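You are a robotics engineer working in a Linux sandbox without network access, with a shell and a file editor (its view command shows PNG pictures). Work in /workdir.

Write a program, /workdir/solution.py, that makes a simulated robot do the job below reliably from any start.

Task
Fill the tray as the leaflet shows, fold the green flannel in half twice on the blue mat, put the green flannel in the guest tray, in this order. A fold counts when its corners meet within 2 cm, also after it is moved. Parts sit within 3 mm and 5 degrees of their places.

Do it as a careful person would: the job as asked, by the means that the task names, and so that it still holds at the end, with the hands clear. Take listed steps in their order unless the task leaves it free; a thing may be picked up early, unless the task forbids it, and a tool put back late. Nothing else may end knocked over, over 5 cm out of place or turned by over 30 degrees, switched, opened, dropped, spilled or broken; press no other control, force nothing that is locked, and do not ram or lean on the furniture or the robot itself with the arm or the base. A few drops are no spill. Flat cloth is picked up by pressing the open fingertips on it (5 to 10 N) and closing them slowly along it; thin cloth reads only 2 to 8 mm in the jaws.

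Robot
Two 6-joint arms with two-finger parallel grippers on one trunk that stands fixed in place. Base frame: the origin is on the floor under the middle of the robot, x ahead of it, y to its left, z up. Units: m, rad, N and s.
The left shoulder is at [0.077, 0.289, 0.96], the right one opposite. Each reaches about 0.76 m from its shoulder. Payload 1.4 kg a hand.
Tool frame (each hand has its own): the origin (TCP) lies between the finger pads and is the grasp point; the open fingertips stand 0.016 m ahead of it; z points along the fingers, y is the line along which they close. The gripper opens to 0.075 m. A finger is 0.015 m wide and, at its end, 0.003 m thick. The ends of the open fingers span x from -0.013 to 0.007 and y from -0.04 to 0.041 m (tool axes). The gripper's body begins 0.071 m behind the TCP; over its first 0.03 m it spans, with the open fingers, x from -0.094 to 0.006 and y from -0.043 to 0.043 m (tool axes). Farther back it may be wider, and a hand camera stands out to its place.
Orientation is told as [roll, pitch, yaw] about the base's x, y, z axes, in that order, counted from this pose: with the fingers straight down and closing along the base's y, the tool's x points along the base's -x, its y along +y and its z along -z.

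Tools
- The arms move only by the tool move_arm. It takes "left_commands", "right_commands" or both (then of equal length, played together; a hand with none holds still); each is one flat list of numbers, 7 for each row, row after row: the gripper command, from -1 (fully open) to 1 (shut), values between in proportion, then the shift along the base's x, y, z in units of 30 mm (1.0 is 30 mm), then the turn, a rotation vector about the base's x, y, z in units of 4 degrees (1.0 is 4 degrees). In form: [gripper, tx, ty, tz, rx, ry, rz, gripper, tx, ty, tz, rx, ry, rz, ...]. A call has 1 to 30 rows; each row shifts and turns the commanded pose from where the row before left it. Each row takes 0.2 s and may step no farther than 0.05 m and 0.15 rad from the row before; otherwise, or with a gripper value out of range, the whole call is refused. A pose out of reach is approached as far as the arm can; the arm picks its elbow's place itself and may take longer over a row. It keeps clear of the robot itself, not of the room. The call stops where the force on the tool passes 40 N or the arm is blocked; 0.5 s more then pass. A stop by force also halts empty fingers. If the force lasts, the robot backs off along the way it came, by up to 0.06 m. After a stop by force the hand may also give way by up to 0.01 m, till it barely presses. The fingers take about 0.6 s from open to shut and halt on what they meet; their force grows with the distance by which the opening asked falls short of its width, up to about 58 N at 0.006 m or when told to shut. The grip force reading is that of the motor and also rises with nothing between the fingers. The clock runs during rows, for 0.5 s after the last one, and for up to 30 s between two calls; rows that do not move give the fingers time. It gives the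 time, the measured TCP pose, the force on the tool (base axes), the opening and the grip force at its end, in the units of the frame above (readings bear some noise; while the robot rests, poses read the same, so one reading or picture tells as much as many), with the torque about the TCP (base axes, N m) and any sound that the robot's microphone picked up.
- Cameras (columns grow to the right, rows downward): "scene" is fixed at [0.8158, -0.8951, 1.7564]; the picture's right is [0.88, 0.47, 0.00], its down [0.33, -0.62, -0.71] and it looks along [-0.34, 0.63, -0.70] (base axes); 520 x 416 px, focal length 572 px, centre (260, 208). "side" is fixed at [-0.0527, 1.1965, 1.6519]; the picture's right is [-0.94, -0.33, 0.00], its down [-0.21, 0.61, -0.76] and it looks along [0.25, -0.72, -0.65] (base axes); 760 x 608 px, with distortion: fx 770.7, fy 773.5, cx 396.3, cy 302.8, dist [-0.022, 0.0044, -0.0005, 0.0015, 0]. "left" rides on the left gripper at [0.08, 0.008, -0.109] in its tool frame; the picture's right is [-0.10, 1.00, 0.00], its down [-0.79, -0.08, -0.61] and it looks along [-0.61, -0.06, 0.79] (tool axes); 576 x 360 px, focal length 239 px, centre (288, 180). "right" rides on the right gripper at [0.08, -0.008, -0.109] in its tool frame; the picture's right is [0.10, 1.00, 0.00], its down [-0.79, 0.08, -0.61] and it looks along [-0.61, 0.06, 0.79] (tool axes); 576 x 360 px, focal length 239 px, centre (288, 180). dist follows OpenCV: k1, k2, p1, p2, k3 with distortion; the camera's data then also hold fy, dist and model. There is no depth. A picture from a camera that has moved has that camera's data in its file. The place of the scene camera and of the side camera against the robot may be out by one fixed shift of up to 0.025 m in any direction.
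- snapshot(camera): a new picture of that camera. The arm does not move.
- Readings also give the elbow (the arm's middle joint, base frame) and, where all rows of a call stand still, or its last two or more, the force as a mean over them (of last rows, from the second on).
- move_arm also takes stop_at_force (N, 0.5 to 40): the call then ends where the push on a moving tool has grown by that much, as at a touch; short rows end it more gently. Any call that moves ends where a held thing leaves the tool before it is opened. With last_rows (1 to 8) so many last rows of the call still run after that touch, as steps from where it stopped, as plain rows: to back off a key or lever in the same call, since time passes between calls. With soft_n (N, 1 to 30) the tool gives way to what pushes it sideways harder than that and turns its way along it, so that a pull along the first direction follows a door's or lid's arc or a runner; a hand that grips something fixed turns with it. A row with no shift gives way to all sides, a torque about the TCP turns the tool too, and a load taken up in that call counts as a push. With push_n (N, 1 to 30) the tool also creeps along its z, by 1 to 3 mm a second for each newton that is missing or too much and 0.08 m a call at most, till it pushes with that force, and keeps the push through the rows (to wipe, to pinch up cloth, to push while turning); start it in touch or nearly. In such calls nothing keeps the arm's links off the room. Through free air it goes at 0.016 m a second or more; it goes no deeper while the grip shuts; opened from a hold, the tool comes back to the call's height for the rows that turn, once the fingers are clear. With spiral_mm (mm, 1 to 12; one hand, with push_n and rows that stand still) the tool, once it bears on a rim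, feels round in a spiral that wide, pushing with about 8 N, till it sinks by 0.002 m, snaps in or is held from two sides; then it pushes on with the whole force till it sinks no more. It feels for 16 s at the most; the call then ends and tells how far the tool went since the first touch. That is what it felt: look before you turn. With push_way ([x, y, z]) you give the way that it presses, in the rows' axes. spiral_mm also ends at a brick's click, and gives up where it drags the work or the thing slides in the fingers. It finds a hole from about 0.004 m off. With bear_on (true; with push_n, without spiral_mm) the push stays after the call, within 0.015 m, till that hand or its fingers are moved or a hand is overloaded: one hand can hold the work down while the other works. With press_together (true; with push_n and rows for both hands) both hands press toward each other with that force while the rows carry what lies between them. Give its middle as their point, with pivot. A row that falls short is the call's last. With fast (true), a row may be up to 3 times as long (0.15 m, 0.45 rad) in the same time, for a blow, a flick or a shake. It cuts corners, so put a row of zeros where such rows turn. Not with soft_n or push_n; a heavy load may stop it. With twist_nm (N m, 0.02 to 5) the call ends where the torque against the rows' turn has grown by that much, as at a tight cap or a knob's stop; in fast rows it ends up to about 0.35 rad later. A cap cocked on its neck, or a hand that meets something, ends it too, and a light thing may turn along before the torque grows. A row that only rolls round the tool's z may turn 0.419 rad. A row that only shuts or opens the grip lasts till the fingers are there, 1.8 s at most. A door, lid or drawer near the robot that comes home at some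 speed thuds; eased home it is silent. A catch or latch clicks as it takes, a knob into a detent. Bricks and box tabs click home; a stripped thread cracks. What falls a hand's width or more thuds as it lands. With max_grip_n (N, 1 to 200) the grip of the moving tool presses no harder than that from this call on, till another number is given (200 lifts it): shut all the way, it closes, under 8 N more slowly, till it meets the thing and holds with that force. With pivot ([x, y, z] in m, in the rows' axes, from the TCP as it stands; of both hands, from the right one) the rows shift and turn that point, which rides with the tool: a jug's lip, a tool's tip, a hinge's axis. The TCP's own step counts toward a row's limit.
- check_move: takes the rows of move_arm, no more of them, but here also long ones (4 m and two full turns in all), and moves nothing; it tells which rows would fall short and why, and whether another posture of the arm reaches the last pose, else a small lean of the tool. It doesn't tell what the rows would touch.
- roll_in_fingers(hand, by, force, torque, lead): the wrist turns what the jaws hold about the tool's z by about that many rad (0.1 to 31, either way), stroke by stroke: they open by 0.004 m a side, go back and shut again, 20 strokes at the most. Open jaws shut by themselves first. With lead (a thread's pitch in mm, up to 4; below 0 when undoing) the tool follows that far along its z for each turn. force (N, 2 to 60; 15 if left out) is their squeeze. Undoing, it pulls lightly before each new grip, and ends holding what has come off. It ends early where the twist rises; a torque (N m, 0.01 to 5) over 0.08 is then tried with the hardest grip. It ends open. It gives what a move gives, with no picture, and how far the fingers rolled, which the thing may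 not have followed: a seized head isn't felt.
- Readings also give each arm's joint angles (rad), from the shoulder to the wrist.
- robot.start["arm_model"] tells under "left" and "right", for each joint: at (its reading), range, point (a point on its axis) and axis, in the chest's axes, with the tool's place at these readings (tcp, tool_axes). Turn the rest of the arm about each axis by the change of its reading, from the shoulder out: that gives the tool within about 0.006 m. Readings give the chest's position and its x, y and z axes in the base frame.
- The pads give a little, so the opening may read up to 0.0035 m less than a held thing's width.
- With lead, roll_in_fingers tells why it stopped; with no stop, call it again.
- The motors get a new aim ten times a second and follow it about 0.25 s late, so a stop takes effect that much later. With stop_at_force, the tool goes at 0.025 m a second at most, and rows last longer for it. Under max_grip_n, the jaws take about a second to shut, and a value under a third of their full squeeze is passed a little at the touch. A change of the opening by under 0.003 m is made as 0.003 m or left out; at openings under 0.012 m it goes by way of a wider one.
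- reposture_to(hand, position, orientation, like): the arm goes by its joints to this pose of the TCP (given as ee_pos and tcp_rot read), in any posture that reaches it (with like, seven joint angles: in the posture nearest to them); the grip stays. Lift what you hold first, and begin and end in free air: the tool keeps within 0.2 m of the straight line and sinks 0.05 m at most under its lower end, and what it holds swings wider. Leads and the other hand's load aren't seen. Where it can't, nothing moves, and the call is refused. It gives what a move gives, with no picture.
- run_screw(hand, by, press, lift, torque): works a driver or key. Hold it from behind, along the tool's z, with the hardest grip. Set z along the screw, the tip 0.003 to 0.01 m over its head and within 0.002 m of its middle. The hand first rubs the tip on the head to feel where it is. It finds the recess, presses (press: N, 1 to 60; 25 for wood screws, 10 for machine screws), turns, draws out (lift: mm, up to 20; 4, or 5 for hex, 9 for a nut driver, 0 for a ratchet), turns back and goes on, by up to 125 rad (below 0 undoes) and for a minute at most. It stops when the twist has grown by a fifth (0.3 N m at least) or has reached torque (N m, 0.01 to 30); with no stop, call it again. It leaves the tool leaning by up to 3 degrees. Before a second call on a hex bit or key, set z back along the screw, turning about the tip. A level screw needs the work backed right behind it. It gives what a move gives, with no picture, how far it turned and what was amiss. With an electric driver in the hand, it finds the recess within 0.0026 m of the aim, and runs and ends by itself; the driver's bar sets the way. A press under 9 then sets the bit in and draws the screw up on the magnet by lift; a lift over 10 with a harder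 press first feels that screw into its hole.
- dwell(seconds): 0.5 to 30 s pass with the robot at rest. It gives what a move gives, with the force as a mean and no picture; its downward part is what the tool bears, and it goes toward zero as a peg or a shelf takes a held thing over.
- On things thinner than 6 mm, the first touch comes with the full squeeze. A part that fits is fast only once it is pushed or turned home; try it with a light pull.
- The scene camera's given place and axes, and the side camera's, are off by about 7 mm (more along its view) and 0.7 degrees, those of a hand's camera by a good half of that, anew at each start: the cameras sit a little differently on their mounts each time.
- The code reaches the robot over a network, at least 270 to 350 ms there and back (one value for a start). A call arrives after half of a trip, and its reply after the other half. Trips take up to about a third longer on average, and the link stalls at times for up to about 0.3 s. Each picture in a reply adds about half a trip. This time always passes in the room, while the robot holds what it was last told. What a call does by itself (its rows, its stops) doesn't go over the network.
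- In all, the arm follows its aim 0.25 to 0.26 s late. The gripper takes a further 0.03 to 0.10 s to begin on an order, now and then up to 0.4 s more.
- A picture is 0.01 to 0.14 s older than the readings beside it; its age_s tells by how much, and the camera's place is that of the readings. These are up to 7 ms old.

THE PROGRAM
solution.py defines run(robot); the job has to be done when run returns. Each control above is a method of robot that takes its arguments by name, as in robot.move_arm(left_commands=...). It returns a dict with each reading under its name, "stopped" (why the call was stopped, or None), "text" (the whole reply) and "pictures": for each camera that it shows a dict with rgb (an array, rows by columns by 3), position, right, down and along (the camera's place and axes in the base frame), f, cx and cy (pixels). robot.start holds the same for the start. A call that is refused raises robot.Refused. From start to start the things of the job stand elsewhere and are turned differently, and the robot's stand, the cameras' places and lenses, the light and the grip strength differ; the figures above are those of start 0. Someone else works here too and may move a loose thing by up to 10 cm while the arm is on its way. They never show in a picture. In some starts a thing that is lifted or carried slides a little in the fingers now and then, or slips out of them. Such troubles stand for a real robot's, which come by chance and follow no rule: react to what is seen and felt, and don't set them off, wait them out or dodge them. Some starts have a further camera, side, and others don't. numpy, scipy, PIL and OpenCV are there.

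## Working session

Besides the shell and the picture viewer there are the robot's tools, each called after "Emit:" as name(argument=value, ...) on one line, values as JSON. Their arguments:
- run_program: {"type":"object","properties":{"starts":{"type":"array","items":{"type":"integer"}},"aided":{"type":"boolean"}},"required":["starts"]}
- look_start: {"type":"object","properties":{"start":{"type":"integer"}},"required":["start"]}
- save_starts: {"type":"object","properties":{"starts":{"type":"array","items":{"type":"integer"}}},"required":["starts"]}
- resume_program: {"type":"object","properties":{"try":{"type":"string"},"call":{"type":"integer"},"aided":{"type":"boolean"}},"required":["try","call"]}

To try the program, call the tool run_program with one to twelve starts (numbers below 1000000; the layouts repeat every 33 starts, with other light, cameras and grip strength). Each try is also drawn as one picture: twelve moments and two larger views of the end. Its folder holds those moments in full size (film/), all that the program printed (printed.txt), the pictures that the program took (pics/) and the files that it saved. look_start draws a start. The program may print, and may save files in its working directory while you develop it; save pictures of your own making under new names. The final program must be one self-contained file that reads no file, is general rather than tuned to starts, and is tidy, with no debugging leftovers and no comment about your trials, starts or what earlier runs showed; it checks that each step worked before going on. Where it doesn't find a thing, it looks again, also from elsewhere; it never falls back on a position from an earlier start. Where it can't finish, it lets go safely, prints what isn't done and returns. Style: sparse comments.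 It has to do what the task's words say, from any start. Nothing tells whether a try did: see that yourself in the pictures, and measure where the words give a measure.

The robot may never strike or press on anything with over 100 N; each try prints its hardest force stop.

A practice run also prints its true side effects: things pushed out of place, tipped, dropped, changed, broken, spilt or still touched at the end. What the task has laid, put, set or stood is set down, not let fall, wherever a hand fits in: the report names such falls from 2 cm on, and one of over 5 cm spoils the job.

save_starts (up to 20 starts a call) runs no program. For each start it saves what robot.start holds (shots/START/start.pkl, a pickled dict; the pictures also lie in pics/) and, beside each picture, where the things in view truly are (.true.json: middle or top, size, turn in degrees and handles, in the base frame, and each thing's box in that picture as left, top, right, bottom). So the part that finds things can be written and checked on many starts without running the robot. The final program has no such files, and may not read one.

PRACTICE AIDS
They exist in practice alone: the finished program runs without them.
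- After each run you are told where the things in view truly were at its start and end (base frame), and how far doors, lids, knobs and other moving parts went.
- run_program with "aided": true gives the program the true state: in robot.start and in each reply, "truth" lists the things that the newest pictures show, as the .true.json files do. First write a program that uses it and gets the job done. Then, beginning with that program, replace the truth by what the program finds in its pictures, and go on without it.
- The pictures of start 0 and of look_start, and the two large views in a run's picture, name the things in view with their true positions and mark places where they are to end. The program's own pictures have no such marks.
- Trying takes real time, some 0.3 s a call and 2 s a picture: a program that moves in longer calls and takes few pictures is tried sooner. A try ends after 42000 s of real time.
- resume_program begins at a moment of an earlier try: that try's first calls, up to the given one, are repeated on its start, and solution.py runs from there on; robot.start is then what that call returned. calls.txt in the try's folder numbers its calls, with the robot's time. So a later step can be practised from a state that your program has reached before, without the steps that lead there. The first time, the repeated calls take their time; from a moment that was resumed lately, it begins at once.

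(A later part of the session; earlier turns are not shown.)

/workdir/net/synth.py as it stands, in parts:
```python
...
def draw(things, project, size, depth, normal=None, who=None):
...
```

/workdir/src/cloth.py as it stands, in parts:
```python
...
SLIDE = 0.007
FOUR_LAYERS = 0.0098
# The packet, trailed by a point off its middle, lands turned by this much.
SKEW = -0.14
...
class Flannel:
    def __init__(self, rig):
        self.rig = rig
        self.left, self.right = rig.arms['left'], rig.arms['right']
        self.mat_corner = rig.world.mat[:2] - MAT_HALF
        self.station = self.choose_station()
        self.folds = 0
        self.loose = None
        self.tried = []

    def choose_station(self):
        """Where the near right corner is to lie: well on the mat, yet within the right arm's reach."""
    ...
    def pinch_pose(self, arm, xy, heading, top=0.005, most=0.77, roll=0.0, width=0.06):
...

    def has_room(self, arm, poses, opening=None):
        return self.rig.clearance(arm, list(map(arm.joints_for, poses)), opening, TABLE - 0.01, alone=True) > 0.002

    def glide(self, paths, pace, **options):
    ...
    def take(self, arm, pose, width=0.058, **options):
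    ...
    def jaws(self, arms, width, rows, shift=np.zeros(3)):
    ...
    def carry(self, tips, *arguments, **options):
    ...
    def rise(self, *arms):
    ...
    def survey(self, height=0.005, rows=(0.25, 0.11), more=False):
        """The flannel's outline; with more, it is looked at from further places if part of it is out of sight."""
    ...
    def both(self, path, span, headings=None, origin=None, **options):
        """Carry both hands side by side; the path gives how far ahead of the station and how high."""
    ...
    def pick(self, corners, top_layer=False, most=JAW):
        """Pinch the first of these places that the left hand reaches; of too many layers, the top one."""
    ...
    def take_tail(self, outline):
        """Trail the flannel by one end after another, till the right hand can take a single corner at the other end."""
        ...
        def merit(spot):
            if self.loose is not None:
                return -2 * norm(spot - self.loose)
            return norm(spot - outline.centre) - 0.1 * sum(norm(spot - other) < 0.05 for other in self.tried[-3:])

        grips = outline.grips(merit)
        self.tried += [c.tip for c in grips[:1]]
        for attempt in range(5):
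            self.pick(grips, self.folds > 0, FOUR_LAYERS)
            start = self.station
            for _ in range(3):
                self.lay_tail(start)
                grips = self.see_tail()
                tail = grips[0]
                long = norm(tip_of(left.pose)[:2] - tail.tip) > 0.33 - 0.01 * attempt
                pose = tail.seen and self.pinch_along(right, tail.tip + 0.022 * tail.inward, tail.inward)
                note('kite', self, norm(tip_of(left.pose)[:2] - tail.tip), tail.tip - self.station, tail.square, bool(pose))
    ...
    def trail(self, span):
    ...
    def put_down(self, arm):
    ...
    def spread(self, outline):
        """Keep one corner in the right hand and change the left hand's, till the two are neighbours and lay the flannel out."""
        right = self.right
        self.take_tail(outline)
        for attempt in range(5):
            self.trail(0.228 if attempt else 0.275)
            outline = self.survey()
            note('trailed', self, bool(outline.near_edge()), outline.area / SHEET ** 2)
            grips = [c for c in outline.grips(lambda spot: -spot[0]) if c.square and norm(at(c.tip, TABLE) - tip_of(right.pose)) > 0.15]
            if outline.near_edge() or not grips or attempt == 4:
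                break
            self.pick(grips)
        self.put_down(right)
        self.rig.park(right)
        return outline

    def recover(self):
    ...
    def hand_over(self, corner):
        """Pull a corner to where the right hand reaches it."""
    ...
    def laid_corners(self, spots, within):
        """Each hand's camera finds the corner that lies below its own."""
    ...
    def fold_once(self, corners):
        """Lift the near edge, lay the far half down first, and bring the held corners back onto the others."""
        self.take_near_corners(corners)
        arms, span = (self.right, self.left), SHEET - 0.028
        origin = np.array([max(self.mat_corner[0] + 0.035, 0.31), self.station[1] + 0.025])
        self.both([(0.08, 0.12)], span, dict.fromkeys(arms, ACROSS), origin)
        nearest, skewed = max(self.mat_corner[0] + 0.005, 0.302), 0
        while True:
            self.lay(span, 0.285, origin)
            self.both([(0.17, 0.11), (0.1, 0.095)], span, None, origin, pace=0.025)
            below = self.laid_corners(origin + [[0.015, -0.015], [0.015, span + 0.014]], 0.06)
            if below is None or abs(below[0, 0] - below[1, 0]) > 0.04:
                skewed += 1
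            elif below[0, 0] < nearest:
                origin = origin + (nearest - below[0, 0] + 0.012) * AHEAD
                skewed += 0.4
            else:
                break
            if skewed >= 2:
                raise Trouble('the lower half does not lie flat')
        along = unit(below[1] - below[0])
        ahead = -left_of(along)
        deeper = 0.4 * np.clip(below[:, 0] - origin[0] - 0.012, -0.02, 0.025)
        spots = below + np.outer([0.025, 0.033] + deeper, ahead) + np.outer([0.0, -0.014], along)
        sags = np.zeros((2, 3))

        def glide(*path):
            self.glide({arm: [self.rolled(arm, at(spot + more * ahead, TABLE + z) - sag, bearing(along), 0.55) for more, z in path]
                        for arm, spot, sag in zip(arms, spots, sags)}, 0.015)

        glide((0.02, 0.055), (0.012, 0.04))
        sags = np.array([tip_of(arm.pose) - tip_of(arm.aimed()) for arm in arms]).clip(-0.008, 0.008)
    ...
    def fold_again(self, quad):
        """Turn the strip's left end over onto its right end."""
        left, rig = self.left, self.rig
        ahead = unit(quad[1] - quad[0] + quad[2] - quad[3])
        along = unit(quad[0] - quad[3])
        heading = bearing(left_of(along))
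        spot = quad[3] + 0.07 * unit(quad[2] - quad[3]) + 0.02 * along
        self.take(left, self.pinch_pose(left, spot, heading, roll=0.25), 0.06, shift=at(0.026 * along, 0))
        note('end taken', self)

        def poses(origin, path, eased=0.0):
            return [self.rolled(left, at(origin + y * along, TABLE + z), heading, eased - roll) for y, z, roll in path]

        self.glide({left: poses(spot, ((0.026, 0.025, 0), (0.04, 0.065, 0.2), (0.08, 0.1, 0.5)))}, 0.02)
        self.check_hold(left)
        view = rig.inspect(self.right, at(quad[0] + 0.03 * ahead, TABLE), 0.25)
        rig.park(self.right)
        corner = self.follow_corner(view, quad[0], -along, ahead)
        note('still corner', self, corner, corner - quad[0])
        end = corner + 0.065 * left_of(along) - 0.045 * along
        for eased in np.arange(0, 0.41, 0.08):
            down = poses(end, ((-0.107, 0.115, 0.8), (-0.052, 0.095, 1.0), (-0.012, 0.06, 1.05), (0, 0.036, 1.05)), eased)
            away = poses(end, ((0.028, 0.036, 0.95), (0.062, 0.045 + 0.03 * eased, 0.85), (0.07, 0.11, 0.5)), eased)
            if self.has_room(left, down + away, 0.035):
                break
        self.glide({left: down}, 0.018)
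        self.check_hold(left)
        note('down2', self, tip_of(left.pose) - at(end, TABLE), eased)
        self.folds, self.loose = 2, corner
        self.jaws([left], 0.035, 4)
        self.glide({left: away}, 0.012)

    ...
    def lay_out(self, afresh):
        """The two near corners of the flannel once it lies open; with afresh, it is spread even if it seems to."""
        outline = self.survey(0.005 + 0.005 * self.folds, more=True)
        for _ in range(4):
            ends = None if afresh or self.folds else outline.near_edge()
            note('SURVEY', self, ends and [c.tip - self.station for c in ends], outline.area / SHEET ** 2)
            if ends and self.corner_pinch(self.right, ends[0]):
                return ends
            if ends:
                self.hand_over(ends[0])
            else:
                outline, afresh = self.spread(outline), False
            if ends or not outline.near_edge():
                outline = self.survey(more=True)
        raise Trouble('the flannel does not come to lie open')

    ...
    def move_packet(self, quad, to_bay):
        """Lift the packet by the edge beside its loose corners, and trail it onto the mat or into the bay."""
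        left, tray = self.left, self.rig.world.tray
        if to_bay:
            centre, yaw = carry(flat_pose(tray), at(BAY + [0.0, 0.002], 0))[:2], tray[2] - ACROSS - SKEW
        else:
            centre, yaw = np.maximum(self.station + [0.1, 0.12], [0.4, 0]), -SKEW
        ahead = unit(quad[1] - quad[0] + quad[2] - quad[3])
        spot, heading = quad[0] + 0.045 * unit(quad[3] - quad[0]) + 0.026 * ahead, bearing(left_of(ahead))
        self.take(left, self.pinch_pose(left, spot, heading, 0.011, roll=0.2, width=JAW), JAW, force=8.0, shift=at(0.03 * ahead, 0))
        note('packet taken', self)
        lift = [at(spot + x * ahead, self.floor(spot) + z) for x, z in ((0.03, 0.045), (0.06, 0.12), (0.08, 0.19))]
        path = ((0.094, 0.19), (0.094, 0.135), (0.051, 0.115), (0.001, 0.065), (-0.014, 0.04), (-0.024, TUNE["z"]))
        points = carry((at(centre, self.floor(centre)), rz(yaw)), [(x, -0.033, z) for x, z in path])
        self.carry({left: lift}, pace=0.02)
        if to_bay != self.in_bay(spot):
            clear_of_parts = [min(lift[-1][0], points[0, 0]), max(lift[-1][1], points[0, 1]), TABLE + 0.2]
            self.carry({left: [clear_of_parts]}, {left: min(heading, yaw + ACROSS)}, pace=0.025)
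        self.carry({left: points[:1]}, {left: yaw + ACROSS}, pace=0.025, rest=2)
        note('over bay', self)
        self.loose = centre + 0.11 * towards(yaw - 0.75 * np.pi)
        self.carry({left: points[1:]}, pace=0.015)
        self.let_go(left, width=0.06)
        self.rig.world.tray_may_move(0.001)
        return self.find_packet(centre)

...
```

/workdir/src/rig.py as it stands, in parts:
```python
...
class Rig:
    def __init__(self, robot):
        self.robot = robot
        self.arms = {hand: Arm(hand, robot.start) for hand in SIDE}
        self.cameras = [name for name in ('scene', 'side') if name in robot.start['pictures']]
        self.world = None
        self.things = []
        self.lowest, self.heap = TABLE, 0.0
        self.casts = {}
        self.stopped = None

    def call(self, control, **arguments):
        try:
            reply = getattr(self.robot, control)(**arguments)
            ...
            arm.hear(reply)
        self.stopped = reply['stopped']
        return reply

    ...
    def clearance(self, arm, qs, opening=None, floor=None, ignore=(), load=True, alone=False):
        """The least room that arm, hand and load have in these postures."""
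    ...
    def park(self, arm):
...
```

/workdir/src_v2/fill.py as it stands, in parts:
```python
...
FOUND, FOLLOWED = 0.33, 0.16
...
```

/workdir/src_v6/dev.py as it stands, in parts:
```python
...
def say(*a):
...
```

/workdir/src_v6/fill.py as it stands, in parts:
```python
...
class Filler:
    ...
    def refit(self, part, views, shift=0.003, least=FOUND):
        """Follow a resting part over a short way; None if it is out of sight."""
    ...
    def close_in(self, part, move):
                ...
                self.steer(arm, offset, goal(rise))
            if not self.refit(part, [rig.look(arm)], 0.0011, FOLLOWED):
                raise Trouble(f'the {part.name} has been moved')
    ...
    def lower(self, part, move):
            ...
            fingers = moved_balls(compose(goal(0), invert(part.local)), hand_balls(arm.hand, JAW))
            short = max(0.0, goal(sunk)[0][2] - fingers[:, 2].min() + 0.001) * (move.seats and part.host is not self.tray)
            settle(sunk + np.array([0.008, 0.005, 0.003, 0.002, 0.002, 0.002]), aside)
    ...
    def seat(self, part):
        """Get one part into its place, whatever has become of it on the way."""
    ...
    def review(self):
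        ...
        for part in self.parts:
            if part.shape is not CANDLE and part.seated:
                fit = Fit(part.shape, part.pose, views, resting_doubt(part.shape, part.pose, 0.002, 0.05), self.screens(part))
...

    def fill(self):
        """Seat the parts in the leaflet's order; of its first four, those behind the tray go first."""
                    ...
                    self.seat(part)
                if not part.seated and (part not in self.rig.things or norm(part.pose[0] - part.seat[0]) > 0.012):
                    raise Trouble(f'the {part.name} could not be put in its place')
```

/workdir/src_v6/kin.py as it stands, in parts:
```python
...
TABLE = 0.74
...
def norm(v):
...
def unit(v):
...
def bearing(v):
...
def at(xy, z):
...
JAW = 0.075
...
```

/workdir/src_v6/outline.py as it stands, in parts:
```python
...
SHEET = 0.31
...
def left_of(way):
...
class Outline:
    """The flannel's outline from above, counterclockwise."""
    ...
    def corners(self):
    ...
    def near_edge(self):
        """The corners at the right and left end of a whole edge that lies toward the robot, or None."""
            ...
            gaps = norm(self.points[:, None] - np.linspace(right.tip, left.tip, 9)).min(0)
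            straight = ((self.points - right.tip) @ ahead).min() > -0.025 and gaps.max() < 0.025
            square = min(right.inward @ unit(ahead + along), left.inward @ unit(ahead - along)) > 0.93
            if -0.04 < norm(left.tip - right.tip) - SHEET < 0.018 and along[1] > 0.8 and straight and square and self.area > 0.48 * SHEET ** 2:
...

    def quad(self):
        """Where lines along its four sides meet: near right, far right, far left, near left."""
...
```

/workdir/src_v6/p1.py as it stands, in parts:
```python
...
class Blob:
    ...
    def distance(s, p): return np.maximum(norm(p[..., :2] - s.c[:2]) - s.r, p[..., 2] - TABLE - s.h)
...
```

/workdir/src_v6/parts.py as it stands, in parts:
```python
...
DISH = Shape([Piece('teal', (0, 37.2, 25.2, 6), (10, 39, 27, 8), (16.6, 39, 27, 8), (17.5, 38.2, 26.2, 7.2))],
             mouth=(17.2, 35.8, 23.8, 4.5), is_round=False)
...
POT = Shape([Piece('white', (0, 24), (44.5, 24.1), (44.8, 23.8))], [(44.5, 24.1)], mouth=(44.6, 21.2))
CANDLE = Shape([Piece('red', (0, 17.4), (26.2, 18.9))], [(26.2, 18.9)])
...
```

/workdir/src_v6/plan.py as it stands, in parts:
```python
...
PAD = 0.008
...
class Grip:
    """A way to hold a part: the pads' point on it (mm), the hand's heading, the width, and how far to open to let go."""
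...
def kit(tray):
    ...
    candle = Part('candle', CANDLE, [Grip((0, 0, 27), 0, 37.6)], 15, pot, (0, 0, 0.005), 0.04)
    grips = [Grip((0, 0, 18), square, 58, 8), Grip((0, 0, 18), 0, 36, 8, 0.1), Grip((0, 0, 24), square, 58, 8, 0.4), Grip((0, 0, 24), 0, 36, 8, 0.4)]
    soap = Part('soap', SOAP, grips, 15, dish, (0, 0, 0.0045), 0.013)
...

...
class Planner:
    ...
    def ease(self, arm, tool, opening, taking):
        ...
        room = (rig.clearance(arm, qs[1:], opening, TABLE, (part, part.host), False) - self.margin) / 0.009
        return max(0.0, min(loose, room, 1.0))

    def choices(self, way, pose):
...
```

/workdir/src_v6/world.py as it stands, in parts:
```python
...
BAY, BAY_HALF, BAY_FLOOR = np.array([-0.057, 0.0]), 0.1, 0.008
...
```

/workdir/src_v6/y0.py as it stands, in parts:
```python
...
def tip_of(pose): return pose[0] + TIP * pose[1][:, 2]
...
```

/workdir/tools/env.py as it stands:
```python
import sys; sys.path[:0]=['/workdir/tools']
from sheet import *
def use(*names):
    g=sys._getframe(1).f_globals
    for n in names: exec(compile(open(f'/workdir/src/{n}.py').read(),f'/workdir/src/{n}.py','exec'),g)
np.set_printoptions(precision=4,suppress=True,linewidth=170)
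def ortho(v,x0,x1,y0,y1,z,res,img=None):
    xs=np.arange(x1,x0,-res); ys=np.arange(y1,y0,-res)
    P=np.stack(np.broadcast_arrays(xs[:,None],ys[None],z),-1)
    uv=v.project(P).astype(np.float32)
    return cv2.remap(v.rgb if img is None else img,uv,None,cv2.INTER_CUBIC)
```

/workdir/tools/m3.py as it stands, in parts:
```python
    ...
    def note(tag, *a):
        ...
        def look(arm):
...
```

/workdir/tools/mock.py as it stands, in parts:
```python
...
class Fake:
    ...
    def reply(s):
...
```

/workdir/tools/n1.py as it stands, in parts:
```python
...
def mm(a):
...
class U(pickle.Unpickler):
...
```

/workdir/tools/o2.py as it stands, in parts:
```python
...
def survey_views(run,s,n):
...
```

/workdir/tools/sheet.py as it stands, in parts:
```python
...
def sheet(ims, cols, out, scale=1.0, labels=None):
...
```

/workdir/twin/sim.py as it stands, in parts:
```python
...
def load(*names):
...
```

View /workdir/v/a.png

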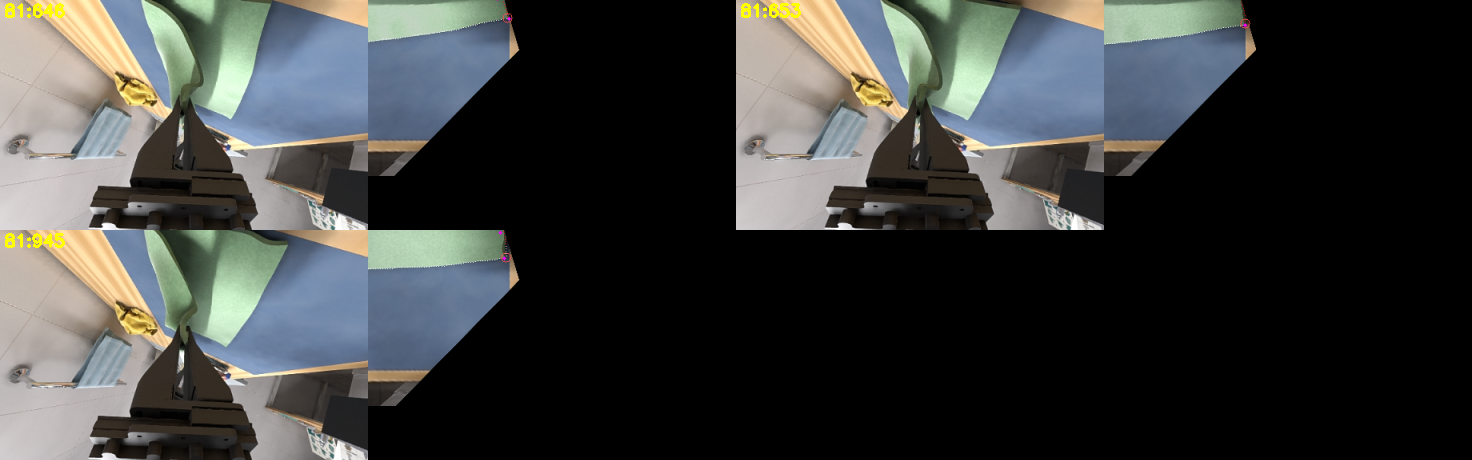

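```bash
cd /workdir/tools; sed -n 1,12p n1.py | cut -c1-200; cat > n11.py <<'E'
exec(open('n1.py').read().split('for run in')[0])
rows=[]
for run in ('046','047','048'):
  for d in sorted(glob.glob(f'/workdir/runs/{run}_start*')):
    log=U(open(d+'/notes.pkl','rb')).load()
    for k,(tag,a,c,h) in enumerate(log):
        if tag=='SURVEY': c0=c; a0=a
        if tag=='near taken':
            r=[run,d.split('start')[1]]
            for hand in ('right','left'):
                P=h[hand][0]; tip=tip_of(P); j=norm(c-tip).argmin(); z=P[1][:,2]
                nxt=[x for x in log[k:k+6] if x[0]=='laid']
                held=(nxt[0][2][j]-tip_of(nxt[0][3][hand][0])) if nxt else c[j]-tip
                r+=[np.arctan2(z[1],-z[2]),np.arctan2(z[0],-z[2]),bearing(P[1][:,1]),(tip-c0[j])[:2],held,h[hand][1]]
            rows.append(r)
rows.sort(key=lambda r:r[2])
for r in rows: print(r[0],r[1].rjust(2),'R lean %.2f %.2f'%(r[2],r[3]),'tip-c',mm(r[5]).ljust(9),'held',mm(r[6]).ljust(13),'w%.1f'%(r[7]*1e3),'| L %.2f %.2f'%(r[8],r[9]),mm(r[11]).ljust(9),mm(r[12]).ljust(12),'w%.1f'%(r[13]*1e3))
E
python n11.py
```

```text
from env import *
import re
use('kin')
def mm(a):
    if isinstance(a,(list,tuple,np.ndarray)) and np.ndim(a): return '('+','.join(mm(b) for b in a)+')'
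    return '%.0f'%(a*1000)
class U(pickle.Unpickler):
    def find_class(s,m,n):
        try: return super().find_class(m,n)
        except Exception: return type(n,(),{})
for run in sys.argv[1].split(','):
  for d in sorted(glob.glob(f'/workdir/runs/{run}_start*')):Traceback (most recent call last):
  File "/workdir/tools/n11.py", line 5, in <module>
    log=U(open(d+'/notes.pkl','rb')).load()
          ~~~~^^^^^^^^^^^^^^^^^^^^^
FileNotFoundError: [Errno 2] No such file or directory: '/workdir/runs/048_start73/notes.pkl'
```

```bash
cd /workdir/tools; sed -i "s#glob.glob(f'/workdir/runs/{run}_start\*')):#glob.glob(f'/workdir/runs/{run}_start*/notes.pkl')):#; s#open(d+'/notes.pkl','rb')#open(d,'rb')#; s#d.split('start')\[1\]#d.split('start')[1][:-10]#" n11.py; python n11.py
```

```text
047  4 R lean 0.34 -0.06 tip-c (17,7)    held (1,-10,-0)    w5.4 | L -0.02 0.02 (15,-17)  (5,13,1)     w4.0
048 68 R lean 0.34 -0.06 tip-c (17,9)    held (-3,-10,5)    w5.7 | L -0.00 -0.00 (14,-16)  (-1,9,0)     w4.0
047  1 R lean 0.34 -0.07 tip-c (18,11)   held (-1,-9,3)     w4.4 | L -0.00 -0.00 (16,-14)  (1,7,0)      w4.0
047 16 R lean 0.34 -0.05 tip-c (23,9)    held (-4,-6,5)     w5.6 | L -0.02 0.01 (21,-18)  (-1,9,1)     w5.7
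047 16 R lean 0.34 -0.06 tip-c (26,11)   held (1,-12,4)     w6.6 | L -0.02 0.00 (20,-15)  (-1,11,2)    w6.4
046  9 R lean 0.35 0.01 tip-c (22,3)    held (-3,-16,-2)   w7.0 | L -0.02 0.03 (20,-23)  (-0,6,7)     w6.0
047 16 R lean 0.35 -0.04 tip-c (22,9)    held (-3,-9,6)     w4.2 | L -0.02 0.00 (19,-16)  (0,7,2)      w5.7
048 68 R lean 0.35 -0.02 tip-c (18,7)    held (-4,-11,6)    w6.5 | L -0.00 0.00 (16,-17)  (-1,3,13)    w5.0
047 12 R lean 0.35 0.03 tip-c (24,8)    held (0,-12,-2)    w4.0 | L -0.02 0.01 (15,-21)  (3,10,-2)    w5.4
047 14 R lean 0.35 0.03 tip-c (24,8)    held (-1,-15,-2)   w7.6 | L -0.02 0.02 (20,-22)  (-2,14,5)    w6.0
048 95 R lean 0.35 -0.05 tip-c (26,13)   held (-2,-10,-1)   w4.1 | L -0.02 0.01 (26,-15)  (-4,13,-2)   w5.0
047 12 R lean 0.35 -0.02 tip-c (24,9)    held (-2,-11,5)    w4.0 | L -0.01 0.01 (18,-19)  (0,12,1)     w6.5
046 10 R lean 0.35 -0.02 tip-c (23,10)   held (-2,-14,-3)   w4.1 | L -0.01 0.03 (23,-13)  (-2,7,-0)    w3.9
048 79 R lean 0.35 -0.00 tip-c (19,7)    held (-3,-12,2)    w3.6 | L -0.00 -0.01 (16,-16)  (-2,9,1)     w4.2
046  8 R lean 0.35 0.06 tip-c (23,5)    held (-7,-0,17)    w3.6 | L -0.02 0.01 (23,-16)  (-1,5,4)     w3.8
046  2 R lean 0.35 0.00 tip-c (26,9)    held (-4,-13,5)    w4.3 | L -0.02 0.01 (23,-20)  (-2,8,1)     w4.0
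047  3 R lean 0.35 0.01 tip-c (24,4)    held (-2,-12,-1)   w4.1 | L -0.02 0.01 (19,-21)  (1,9,-1)     w5.6
046  6 R lean 0.36 0.05 tip-c (23,6)    held (-2,-13,5)    w5.5 | L -0.03 0.01 (16,-20)  (1,7,9)      w6.8
047 19 R lean 0.36 -0.06 tip-c (24,16)   held (-1,-9,-2)    w3.8 | L -0.02 0.01 (27,-13)  (-6,6,21)    w4.3
047 14 R lean 0.36 -0.00 tip-c (20,10)   held (1,-13,7)     w3.7 | L -0.02 -0.01 (15,-18)  (-1,12,-0)   w4.1
047  4 R lean 0.36 0.02 tip-c (17,4)    held (-2,5,17)     w4.0 | L -0.03 0.01 (9,-21)   (6,9,-0)     w5.8
048 79 R lean 0.37 -0.05 tip-c (23,10)   held (-2,-12,-2)   w5.2 | L -0.02 0.02 (10,-14)  (7,8,-3)     w4.2
047 13 R lean 0.37 -0.00 tip-c (20,8)    held (0,-13,-2)    w4.1 | L -0.02 0.01 (16,-21)  (1,10,-1)    w5.8
046 20 R lean 0.43 0.03 tip-c (21,9)    held (0,-1,1)      w3.1 | L -0.00 -0.00 (21,-13)  (-5,10,2)    w6.4
048 66 R lean 0.47 -0.08 tip-c (18,11)   held (-4,-13,4)    w6.0 | L -0.01 -0.00 (17,-18)  (-1,9,3)     w5.1
046 10 R lean 0.48 -0.13 tip-c (14,17)   held (-3,-15,-2)   w6.3 | L -0.00 0.04 (26,-8)   (-4,6,16)    w6.6
046 27 R lean 0.48 -0.10 tip-c (18,15)   held (-4,-19,3)    w6.1 | L -0.02 0.01 (23,-18)  (-1,4,3)     w5.4
047  3 R lean 0.48 -0.09 tip-c (21,9)    held (-5,-8,12)    w4.7 | L -0.02 0.02 (19,-21)  (-0,10,0)    w4.1
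046  5 R lean 0.49 -0.01 tip-c (0,6)     held (-98,-22,-88) w8.3 | L -0.03 0.01 (-12,-17) (-87,13,-88) w5.8
048 74 R lean 0.49 -0.11 tip-c (20,14)   held (-6,-17,2)    w4.1 | L -0.02 -0.01 (24,-17)  (-5,9,-1)    w4.1
048 74 R lean 0.50 -0.01 tip-c (22,4)    held (-6,-13,2)    w5.9 | L -0.02 -0.00 (22,-19)  (-6,11,-1)   w3.8
046  0 R lean 0.51 -0.06 tip-c (24,14)   held (-4,-14,9)    w4.7 | L -0.02 0.01 (21,-16)  (-0,9,1)     w3.7
048 86 R lean 0.51 0.06 tip-c (29,7)    held (-6,-19,-1)   w6.1 | L -0.03 0.01 (24,-22)  (-9,10,1)    w6.1
048 74 R lean 0.52 -0.06 tip-c (21,8)    held (-6,-12,3)    w5.9 | L -0.01 -0.01 (19,-17)  (-5,7,3)     w4.1
048 81 R lean 0.53 0.07 tip-c (27,8)    held (-6,-24,-6)   w4.4 | L -0.03 0.01 (16,-25)  (-2,8,0)     w4.1
047 17 R lean 0.53 -0.06 tip-c (16,7)    held (-0,-13,2)    w6.1 | L -0.02 -0.01 (13,-20)  (3,7,12)     w4.4
047 27 R lean 0.54 0.07 tip-c (21,6)    held (-2,-19,-7)   w4.3 | L -0.02 -0.01 (15,-22)  (0,4,6)      w3.6
047  7 R lean 0.54 0.02 tip-c (26,10)   held (-2,-20,3)    w5.7 | L -0.03 0.00 (19,-25)  (-2,6,10)    w6.5
046 15 R lean 0.55 -0.04 tip-c (16,8)    held (-3,-17,-4)   w6.1 | L -0.02 -0.01 (16,-20)  (-2,9,1)     w4.1
046 11 R lean 0.56 -0.06 tip-c (13,7)    held (-1,-15,1)    w5.1 | L -0.01 -0.01 (18,-15)  (2,7,1)      w3.8
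048 71 R lean 0.56 -0.16 tip-c (19,12)   held (-6,-7,3)     w6.0 | L -0.00 0.01 (22,-12)  (-4,14,2)    w3.9
046  6 R lean 0.57 -0.22 tip-c (18,12)   held (1,-13,1)     w3.6 | L -0.01 -0.01 (20,-14)  (1,12,-0)    w3.9
047 17 R lean 0.59 -0.14 tip-c (19,8)    held (1,-5,-1)     w3.1 | L -0.01 -0.00 (17,-15)  (2,12,2)     w3.7
046 27 R lean 0.59 -0.05 tip-c (20,12)   held (-3,-19,1)    w3.6 | L -0.03 0.01 (20,-20)  (-0,9,6)     w4.0
048 81 R lean 0.59 -0.07 tip-c (23,14)   held (-5,-18,1)    w4.1 | L -0.03 0.01 (23,-22)  (-3,16,4)    w4.8
047 27 R lean 0.59 0.16 tip-c (20,-4)   held (-2,-6,1)     w3.2 | L -0.02 0.00 (11,-20)  (-1,11,0)    w4.0
046 31 R lean 0.62 -0.06 tip-c (-7,10)   held (1,4,7)       w4.8 | L -0.04 0.00 (-2,-16)  (107,-30,-72) w7.1
048 97 R lean 0.64 -0.11 tip-c (18,13)   held (-7,-18,3)    w5.0 | L -0.01 -0.01 (23,-13)  (-3,4,4)     w3.6
048 86 R lean 0.66 0.02 tip-c (30,9)    held (-10,-20,4)   w6.1 | L -0.02 -0.00 (24,-24)  (-9,11,11)   w4.3
047 31 R lean 0.67 0.01 tip-c (18,2)    held (-10,-19,16)  w3.1 | L -0.02 0.01 (13,-26)  (-2,7,14)    w4.1
046 27 R lean 0.68 -0.13 tip-c (20,12)   held (-3,-20,4)    w4.0 | L -0.02 0.02 (23,-17)  (-0,6,5)     w4.0
047 31 R lean 0.68 -0.10 tip-c (21,11)   held (1,-16,11)    w6.5 | L -0.04 -0.01 (14,-22)  (2,-5,25)    w2.7
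048 81 R lean 0.69 0.16 tip-c (24,11)   held (-13,-27,16)  w4.6 | L -0.05 -0.01 (13,-32)  (-3,11,1)    w6.7
046  5 R lean 0.71 -0.14 tip-c (14,7)    held (-6,-5,12)    w6.1 | L -0.02 0.02 (18,-17)  (2,7,-0)     w4.0
046 15 R lean 0.71 0.03 tip-c (24,15)   held (-6,-22,10)   w6.1 | L -0.06 -0.00 (18,-29)  (-3,10,3)    w4.8
046 15 R lean 0.71 0.03 tip-c (26,-26)  held (-14,22,6)    w6.5 | L -0.03 0.02 (25,-17)  (-2,5,1)     w3.7
047  4 R lean 0.71 0.08 tip-c (-13,5)   held (3,-19,10)    w5.8 | L -0.03 -0.00 (6,-22)   (8,5,1)      w5.8
048 97 R lean 0.75 -0.04 tip-c (10,8)    held (-9,-1,19)    w2.2 | L -0.00 0.00 (24,-12)  (-4,9,1)     w4.0
046 31 R lean 0.76 -0.12 tip-c (-14,-17) held (1,4,7)       w4.1 | L -0.02 0.02 (22,-18)  (-0,7,7)     w5.1
046  5 R lean 0.77 -0.07 tip-c (23,11)   held (-3,-14,3)    w4.8 | L -0.02 0.02 (19,-13)  (2,8,-0)     w4.0
```

```bash
cd /workdir/tools; cat > o6.py <<'E'
from o2 import *
ims=[];lab=[]
for run in sys.argv[1].split(','):
  for d in sorted(glob.glob(f'../runs/{run}_start*')):
    s=int(d.split('start')[1])
    for line in open(d+'/say.txt'):
        m=re.match(r'\[(\d+) \d+s\] trailed False (\d+)',line)
        if m and int(m[2])>725:
            n=int(m[1]); V=survey_views(run,s,n); w=types.SimpleNamespace(tray=V[-1].world[0],mat=V[-1].world[1]); o=Outline(w,V)
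            ims.append(draw(o,V,w,s%33,.0019)); lab.append(f'{run}:{s}:{n}')
            cs=sorted([c for c in o.corners()],key=lambda c:c.tip[0])[:2]; right,left=sorted(cs,key=lambda c:c.tip[1])
            along = unit(left.tip - right.tip); ahead = -left_of(along)
            gaps = norm(o.points[:, None] - np.linspace(right.tip, left.tip, 9)).min(0)
            print(lab[-1],m[2],[(c.square,c.seen,round(np.degrees(c.angle)),round(c.blunt*1e3),round(c.bent*1e3,1)) for c in (right,left)],'d %.3f along %.2f bulge %.3f gap %.3f sq %.2f'%(norm(left.tip-right.tip),along[1],((o.points - right.tip) @ ahead).min(),gaps.max(),min(right.inward @ unit(ahead + along), left.inward @ unit(ahead - along))))
sheet(ims,5,'../v/a.png',1,lab)
E
python o6.py 046,047,048 | sed 's/np.float64//g; s/np.//g' && echo ok
```

```text
046:10:100 803 [(False_, True, 187, 86, (0.8)), (True_, True, 91, 3, (0.4))] d 0.241 along 0.15 bulge -0.021 gap 0.011 sq 0.15
046:10:559 726 [(True_, True, 100, 4, (0.5)), (False_, True, 112, 4, (0.4))] d 0.317 along 1.00 bulge -0.058 gap 0.057 sq 0.95
046:11:81 816 [(False, False, 166, 6, (2.5)), (True_, True, 91, 3, (0.5))] d 0.347 along 0.87 bulge -0.081 gap 0.075 sq 0.52
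046:2:83 773 [(False_, True, 70, 9, (1.3)), (True_, True, 92, 3, (0.3))] d 0.301 along 1.00 bulge -0.045 gap 0.043 sq 0.83
046:20:88 746 [(True_, True, 82, 5, (0.6)), (True_, True, 92, 3, (0.2))] d 0.307 along 0.99 bulge -0.044 gap 0.042 sq 0.86
046:20:182 763 [(True_, True, 94, 2, (0.4)), (True_, True, 103, 3, (0.4))] d 0.264 along 1.00 bulge -0.010 gap 0.009 sq 1.00
046:20:298 766 [(True_, True, 97, 3, (0.4)), (False_, True, 117, 4, (1.9))] d 0.297 along 1.00 bulge -0.015 gap 0.015 sq 1.00
046:20:316 762 [(True_, True, 94, 4, (0.4)), (False_, True, 108, 4, (0.5))] d 0.320 along 0.96 bulge -0.032 gap 0.032 sq 0.97
046:31:101 758 [(True_, True, 90, 4, (0.5)), (True_, True, 81, 3, (0.4))] d 0.258 along 0.04 bulge -0.005 gap 0.005 sq 1.00
046:5:81 802 [(True_, True, 94, 2, (0.5)), (False, False, 95, 2, (0.4))] d 0.314 along 0.98 bulge -0.012 gap 0.011 sq 1.00
046:9:83 864 [(False_, True, 140, 1, (2.9)), (True_, True, 93, 3, (0.3))] d 0.295 along 1.00 bulge -0.051 gap 0.047 sq 0.46
047:12:315 830 [(True_, True, 103, 2, (1.8)), (True_, True, 93, 3, (0.5))] d 0.287 along 1.00 bulge -0.034 gap 0.034 sq 0.76
047:13:118 743 [(True_, True, 91, 4, (0.2)), (True_, True, 90, 3, (0.4))] d 0.314 along 1.00 bulge -0.027 gap 0.026 sq 0.98
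047:31:308 1006 [(False, False, 93, 4, (0.7)), (True_, True, 92, 4, (0.4))] d 0.314 along 0.99 bulge -0.013 gap 0.012 sq 1.00
047:4:118 808 [(True_, True, 101, 4, (0.3)), (True_, True, 92, 4, (0.4))] d 0.226 along 1.00 bulge -0.009 gap 0.008 sq 1.00
048:66:676 812 [(True_, True, 93, 3, (0.2)), (False_, True, 114, 1, (0.4))] d 0.237 along 0.96 bulge -0.010 gap 0.009 sq 0.99
048:66:695 738 [(False_, True, 123, 1, (3.2)), (True_, True, 93, 3, (0.3))] d 0.285 along 1.00 bulge -0.053 gap 0.053 sq 0.83
048:86:530 835 [(True_, True, 90, 4, (0.2)), (True_, True, 94, 3, (0.3))] d 0.313 along 1.00 bulge -0.027 gap 0.027 sq 0.97
ok
```

View /workdir/v/a.png

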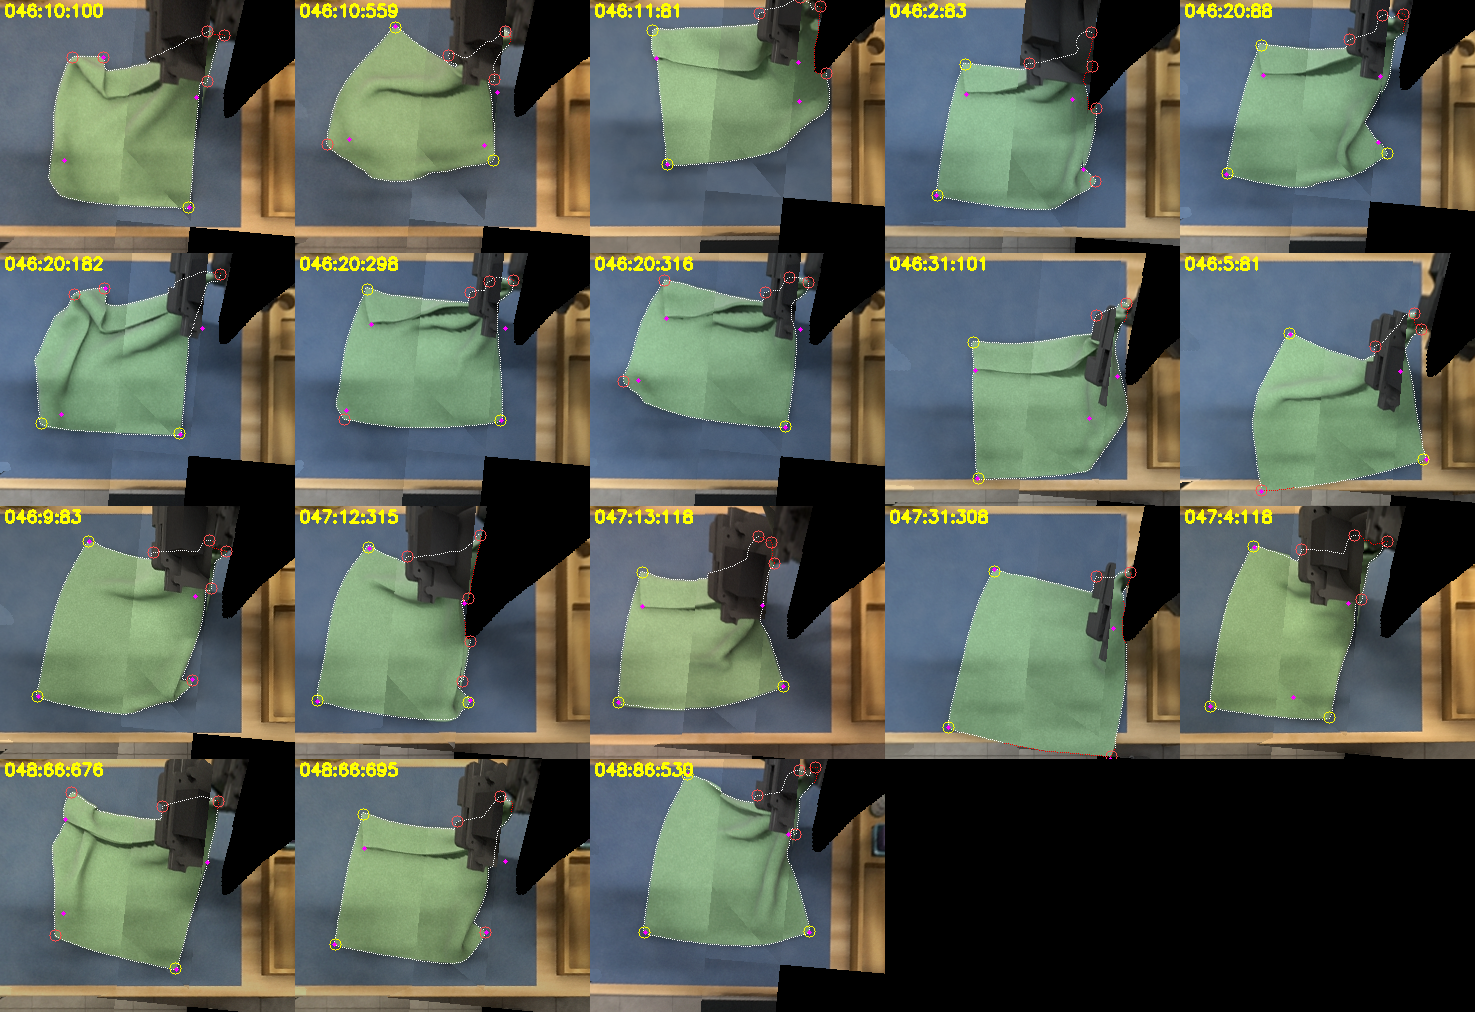

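```bash
cd /workdir; cp -r src src_v7; python - <<'E'
import re
def sub(path, *pairs):
    s = open(path).read()
    for a, b in pairs:
        assert s.count(a) == 1, (path, a, s.count(a))
        s = s.replace(a, b)
    open(path, 'w').write(s)
sub('src/fill.py',
 ("""            if not self.refit(part, [rig.look(arm)], 0.0011, FOLLOWED):""", """            if self.refit(part, [rig.look(arm)], 0.0011, FOLLOWED) is False:"""),
 ("fingers[:, 2].min() + 0.001)", "fingers[:, 2].min() + 0.0025)"),
 ("            if part.shape is not CANDLE and part.seated:", "            if part.seated and part.shape not in (CANDLE, POT, DISH):"),
 ("""                if not part.seated and (part not in self.rig.things or norm(part.pose[0] - part.seat[0]) > 0.012):
""", """                if not round_ and not part.seated and (part not in self.rig.things or norm(part.pose[0] - part.seat[0]) > 0.012):
"""))
sub('src/plan.py',
 ("Grip((0, 0, 18), square, 58, 8), Grip((0, 0, 18), 0, 36, 8, 0.1), Grip((0, 0, 24), square, 58, 8, 0.4), Grip((0, 0, 24), 0, 36, 8, 0.4)",
  "Grip((0, 0, 18), square, 58, 5), Grip((0, 0, 18), 0, 36, 5, 0.1), Grip((0, 0, 24), square, 58, 5, 0.4), Grip((0, 0, 24), 0, 36, 5, 0.4)"),
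 ("""        return max(0.0, min(loose, room, 1.0))
""", """        sight = carry(tool, np.linspace([0.08, 0, -0.109], [0, 0, PAD], 12))
        hidden = taking and any(thing.distance(sight).min() < 0.002 for thing in rig.things if thing not in (part, part.host))
        return max(0.0, min(loose, room, 1.0)) * (0.6 if hidden else 1.0)
"""))
sub('src/rig.py',
 ("        self.stopped = None\n\n", "        self.stopped, self.time = None, 0.0\n\n"),
 ("        self.stopped = reply['stopped']\n", "        self.stopped, self.time = reply['stopped'], reply['t']\n"))
sub('src/outline.py',
 ("@ ahead).min() > -0.025 and gaps.max() < 0.025", "@ ahead).min() > -0.045 and gaps.max() < 0.045"),
 ("unit(ahead - along)) > 0.93", "unit(ahead - along)) > 0.85"))
sub('src/cloth.py',
 ("FOUR_LAYERS = 0.0098\n", "# What the shut jaws read at the least on a ridge of two layers, and of three.\nTWO_LAYERS, THREE_LAYERS = 0.0071, 0.0098\n"),
 ("""    def has_room(self, arm, poses, opening=None):
        return self.rig.clearance(arm, list(map(arm.joints_for, poses)), opening, TABLE - 0.01, alone=True) > 0.002
""", """    def has_room(self, arm, poses, opening=None, margin=0.002):
        return self.rig.clearance(arm, list(map(arm.joints_for, poses)), opening, TABLE - 0.008 - margin, alone=True) > margin
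"""),
 ("self.pick(grips, self.folds > 0, FOUR_LAYERS)", "self.pick(grips, self.folds > 0, TWO_LAYERS if attempt else THREE_LAYERS)"),
 ('''        """Keep one corner in the right hand and change the left hand's, till the two are neighbours and lay the flannel out."""
        right = self.right
        self.take_tail(outline)
        for attempt in range(5):
            self.trail(0.228 if attempt else 0.275)
            outline = self.survey()
            note('trailed', self, bool(outline.near_edge()), outline.area / SHEET ** 2)
            grips = [c for c in outline.grips(lambda spot: -spot[0]) if c.square and norm(at(c.tip, TABLE) - tip_of(right.pose)) > 0.15]
            if outline.near_edge() or not grips or attempt == 4:
                break
            self.pick(grips)
        self.put_down(right)
        self.rig.park(right)
        return outline
''', '''        """Trail the flannel by two opposite corners, then change the left hand over to the corner between them and trail it again."""
        right = self.right
        self.take_tail(outline)
        for span in (0.275, 0.228):
            self.trail(span)
            outline = self.survey()
            note('trailed', self, bool(outline.near_edge()), outline.area / SHEET ** 2)
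            grips = [c for c in outline.grips(lambda spot: -spot[0]) if norm(at(c.tip, TABLE) - tip_of(right.pose)) > 0.15]
            if outline.near_edge() or span < 0.25:
                break
            self.pick(grips, most=TWO_LAYERS + 0.0007)
        self.put_down(right)
        self.rig.park(right)
        self.loose = grips[0].tip if grips and grips[0].square else None
        return outline
'''),
 ('''            self.both([(0.17, 0.11), (0.1, 0.095)], span, None, origin, pace=0.025)
            below = self.laid_corners(origin + [[0.015, -0.015], [0.015, span + 0.014]], 0.06)
            if below is None or abs(below[0, 0] - below[1, 0]) > 0.04:
''', '''            for path in ([(0.17, 0.11), (0.1, 0.095)], [(0.135, 0.1)]):
                self.both(path, span, None, origin, pace=0.025)
                below = self.laid_corners(origin + [[0.015, -0.015], [0.015, span + 0.014]], 0.07)
                if below is not None:
                    break
            if below is None or abs(below[0, 0] - below[1, 0]) > 0.05:
'''),
 ("np.outer([0.025, 0.033] + deeper, ahead) + np.outer([0.0, -0.014], along)", "np.outer([0.025, 0.039] + deeper, ahead) + np.outer([0.001, -0.012], along)"),
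 ('''        spot = quad[3] + 0.07 * unit(quad[2] - quad[3]) + 0.02 * along
        self.take(left, self.pinch_pose(left, spot, heading, roll=0.25), 0.06, shift=at(0.026 * along, 0))
        note('end taken', self)
''', '''        spot, scoop = quad[3] + 0.07 * unit(quad[2] - quad[3]) + 0.026 * along, at(0.032 * along, 0)
        for again in (True, False):
            self.take(left, self.pinch_pose(left, spot, heading, roll=0.2, width=0.072), 0.072, shift=scoop)
            note('end taken', self)
            if left.opening > TWO_LAYERS - 0.0004 or not again:
                break
            self.jaws([left], 0.072, 6, -scoop)
            self.rise(left)
'''),
 ("poses(spot, ((0.026, 0.025, 0), (0.04, 0.065, 0.2), (0.08, 0.1, 0.5)))", "poses(spot, ((0.032, 0.025, 0), (0.042, 0.065, 0.2), (0.08, 0.1, 0.5)))"),
 ("end = corner + 0.065 * left_of(along) - 0.045 * along", "end = corner + 0.065 * left_of(along) - 0.036 * along"),
 ("            if self.has_room(left, down + away, 0.035):", "            if self.has_room(left, down + away, 0.035, 0.007):"),
 ('''        for _ in range(4):
            ends = None if afresh or self.folds else outline.near_edge()
''', '''        while self.rig.time < self.deadline:
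            ends = None if afresh or self.folds else outline.near_edge()
'''),
 ('''            if ends:
                self.hand_over(ends[0])
            else:
                outline, afresh = self.spread(outline), False
            if ends or not outline.near_edge():
                outline = self.survey(more=True)
''', '''            if ends and not handed:
                self.hand_over(ends[0])
                outline, handed = self.survey(more=True), True
            else:
                outline, afresh, handed = self.spread(outline), False, False
                if self.loose is None and not outline.near_edge():
                    outline = self.survey(more=True)
'''),
 ("        outline = self.survey(0.005 + 0.005 * self.folds, more=True)\n", "        outline, handed = self.survey(0.005 + 0.005 * self.folds, more=True), False\n"),
 ("at(BAY + [0.0, 0.002], 0)", "at(BAY + [0.0, -0.007], 0)"),
 ('''        spot, heading = quad[0] + 0.045 * unit(quad[3] - quad[0]) + 0.026 * ahead, bearing(left_of(ahead))
        self.take(left, self.pinch_pose(left, spot, heading, 0.011, roll=0.2, width=JAW), JAW, force=8.0, shift=at(0.03 * ahead, 0))
''', '''        rim, heading = quad[0] + 0.045 * unit(quad[3] - quad[0]), bearing(left_of(ahead))
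        for spare, roll in ((0.0115, 0.2), (0.008, 0.15), (0.005, 0.1)):
            width = JAW - 0.0115 + spare
            spot = rim + (width / 2 - spare) * ahead
            pose = self.pinch_pose(left, spot, heading, 0.011, roll=roll, width=width)
            if pose:
                break
        self.take(left, pose, width, force=8.0, shift=at((width / 2 - 0.0075) * ahead, 0))
'''),
 ("        note('packet taken', self)\n", "        note('packet taken', self, spare)\n"),
 ("        self.tried = []\n", "        self.tried = []\n        self.deadline = np.inf\n"),
)
E
sed -n 1,200p tools/mock.py | cut -c1-200 | head -70; cat tools/m3.py | cut -c1-200
```

```text
"""kinematic stand-in for the robot, to catch errors and reach problems offline"""
import sys, os, pickle, types, numpy as np
os.makedirs('/tmp/mock', exist_ok=True); os.chdir('/tmp/mock')
if os.path.exists('say.txt'): os.remove('say.txt')
S = types.ModuleType('sol'); sys.modules['sol'] = S
exec(compile(open('/workdir/solution.py').read(), '/workdir/solution.py', 'exec'), S.__dict__)
from scipy.spatial.transform import Rotation as Rot
class Fake:
    class Refused(Exception): pass
    def __init__(s):
        s.pose = {h: S.PARKED[h] for h in S.SIDE}; s.open = {h: .075 for h in S.SIDE}; s.t = 0; s.trace = []
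        s.start = pickle.load(open('/workdir/shots/0/start.pkl', 'rb')); s.start.update(s.reply())
    def reply(s):
        r = dict(t=s.t, stopped=None, text='')
        for h, (p, R) in s.pose.items():
            q = S.ik(h, (p, R)); assert q is not None, 'out of reach'
            r.update({h + '_joint angles': np.insert(q, 2, 0), h + '_ee_pos': p, h + '_tcp_rot': Rot.from_matrix(R @ S.DOWN).as_euler('xyz'),
                      h + '_opening': s.open[h], h + '_contact_force': [0, 0, 0]})
        return r
    def move_arm(s, left_commands=None, right_commands=None, **kw):
        n = len(left_commands or right_commands) // 7
        for k in range(n):
            for h, c in (('left', left_commands), ('right', right_commands)):
                if c:
                    row = np.array(c[7 * k:7 * k + 7]); assert abs(row[0]) <= 1, row
                    s.pose[h] = S.nudged(s.pose[h], row[1:] * np.repeat([.03, np.radians(4)], 3)); s.open[h] = max(.075 * (1 - row[0]) / 2, .004)
            s.trace.append((dict(s.pose), dict(s.open)))
        s.t += .2 * n + .9
        return s.reply()
    def reposture_to(s, hand, position, orientation): return s.reply()
    def dwell(s, seconds): s.t += seconds; return s.reply()
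def make(tray_xy):
    robot = Fake(); rig = S.Rig(robot)
    rig.world = S.World(np.r_[tray_xy, 0], np.r_[np.add(tray_xy, [.025, .425]), 0])
    rig.picture = lambda c: None
    rig.look = lambda arm: types.SimpleNamespace(n=0)
    for a in rig.arms.values(): a.unsure = False
    return robot, rig
LAYOUTS = [(.455, 0), (.455, .1), (.505, .05), (.355, .05), (.355, -.1), (.505, -.1), (.405, .1), (.355, .1)]
exec(open('/workdir/tools/m1.py').read().split('for L in')[0])
for L in [LAYOUTS[int(a)] for a in sys.argv[1:]] or LAYOUTS:
    robot, rig = make(L); tray = S.Fixtures(rig.world)
    for part in S.kit(tray): part.put(part.seat, tray); rig.things.append(part)
    f = S.Flannel(rig); print(L, f.station.round(3), f.mat_corner.round(3)); S.TUNE['z'] = .038
    st = f.station; NEXT = [None]
    def note(tag, *a):
        if tag in ('over bay', 'down2'): POLY[0] = NEXT[0]
        if tag == 'down': POLY[0] = rect(np.array([x, st[1] + .01]), .158, .31); NEXT[0] = rect(POLY[0][0], .16, .16)
        if tag == 'stretched': POLY[0] = rect(np.array([x, st[1] + .01]), .31, .31)
    S.note = note
    def t(name, fn):
        t0, c0 = robot.t, time.process_time()
        try: r = fn(); print('  ', name, 'ok %.0fs cpu %.1f' % (robot.t - t0, time.process_time() - c0)) if os.environ.get('V') else 0; return r
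        except S.Trouble as e:
            print('  ', name, 'TROUBLE', e, [(x.name, x.lineno) for x in traceback.extract_tb(e.__traceback__)[2:6]]); f.recover()
    def close(q):
        out = []
        def look(arm):
            d = S.at(q[0], .752) - S.carry(arm.aimed(), [.08, 0, -.109]); out.append('%.2f/%.2f' % (np.arccos(-S.unit(d)[2]), S.norm(d))); return 1
        keep = rig.look; rig.look = look; t('close', lambda: f.look_closely(q)); rig.look = keep; print('    peeks', *out)
    x = max(f.mat_corner[0] + 0.035, 0.31) + .015
    POLY[0] = rect(st + [0.0, 0.01], .31, .31)
    q = t('fold', lambda: f.fold_twice(False)); close(q)
    bay = np.add(L, S.BAY); mat = np.maximum(st + [.1, .12], [.4, 0])
    for to_bay in (True, True, False, False):
        NEXT[0] = rect(bay - [.08, .085], .16, .16) if to_bay else rect(mat - [.073, .08], .16, .16)
        q = t('move %d' % to_bay, lambda: f.move_packet(q, to_bay))
        if q is None: break
        if to_bay: close(q)
```

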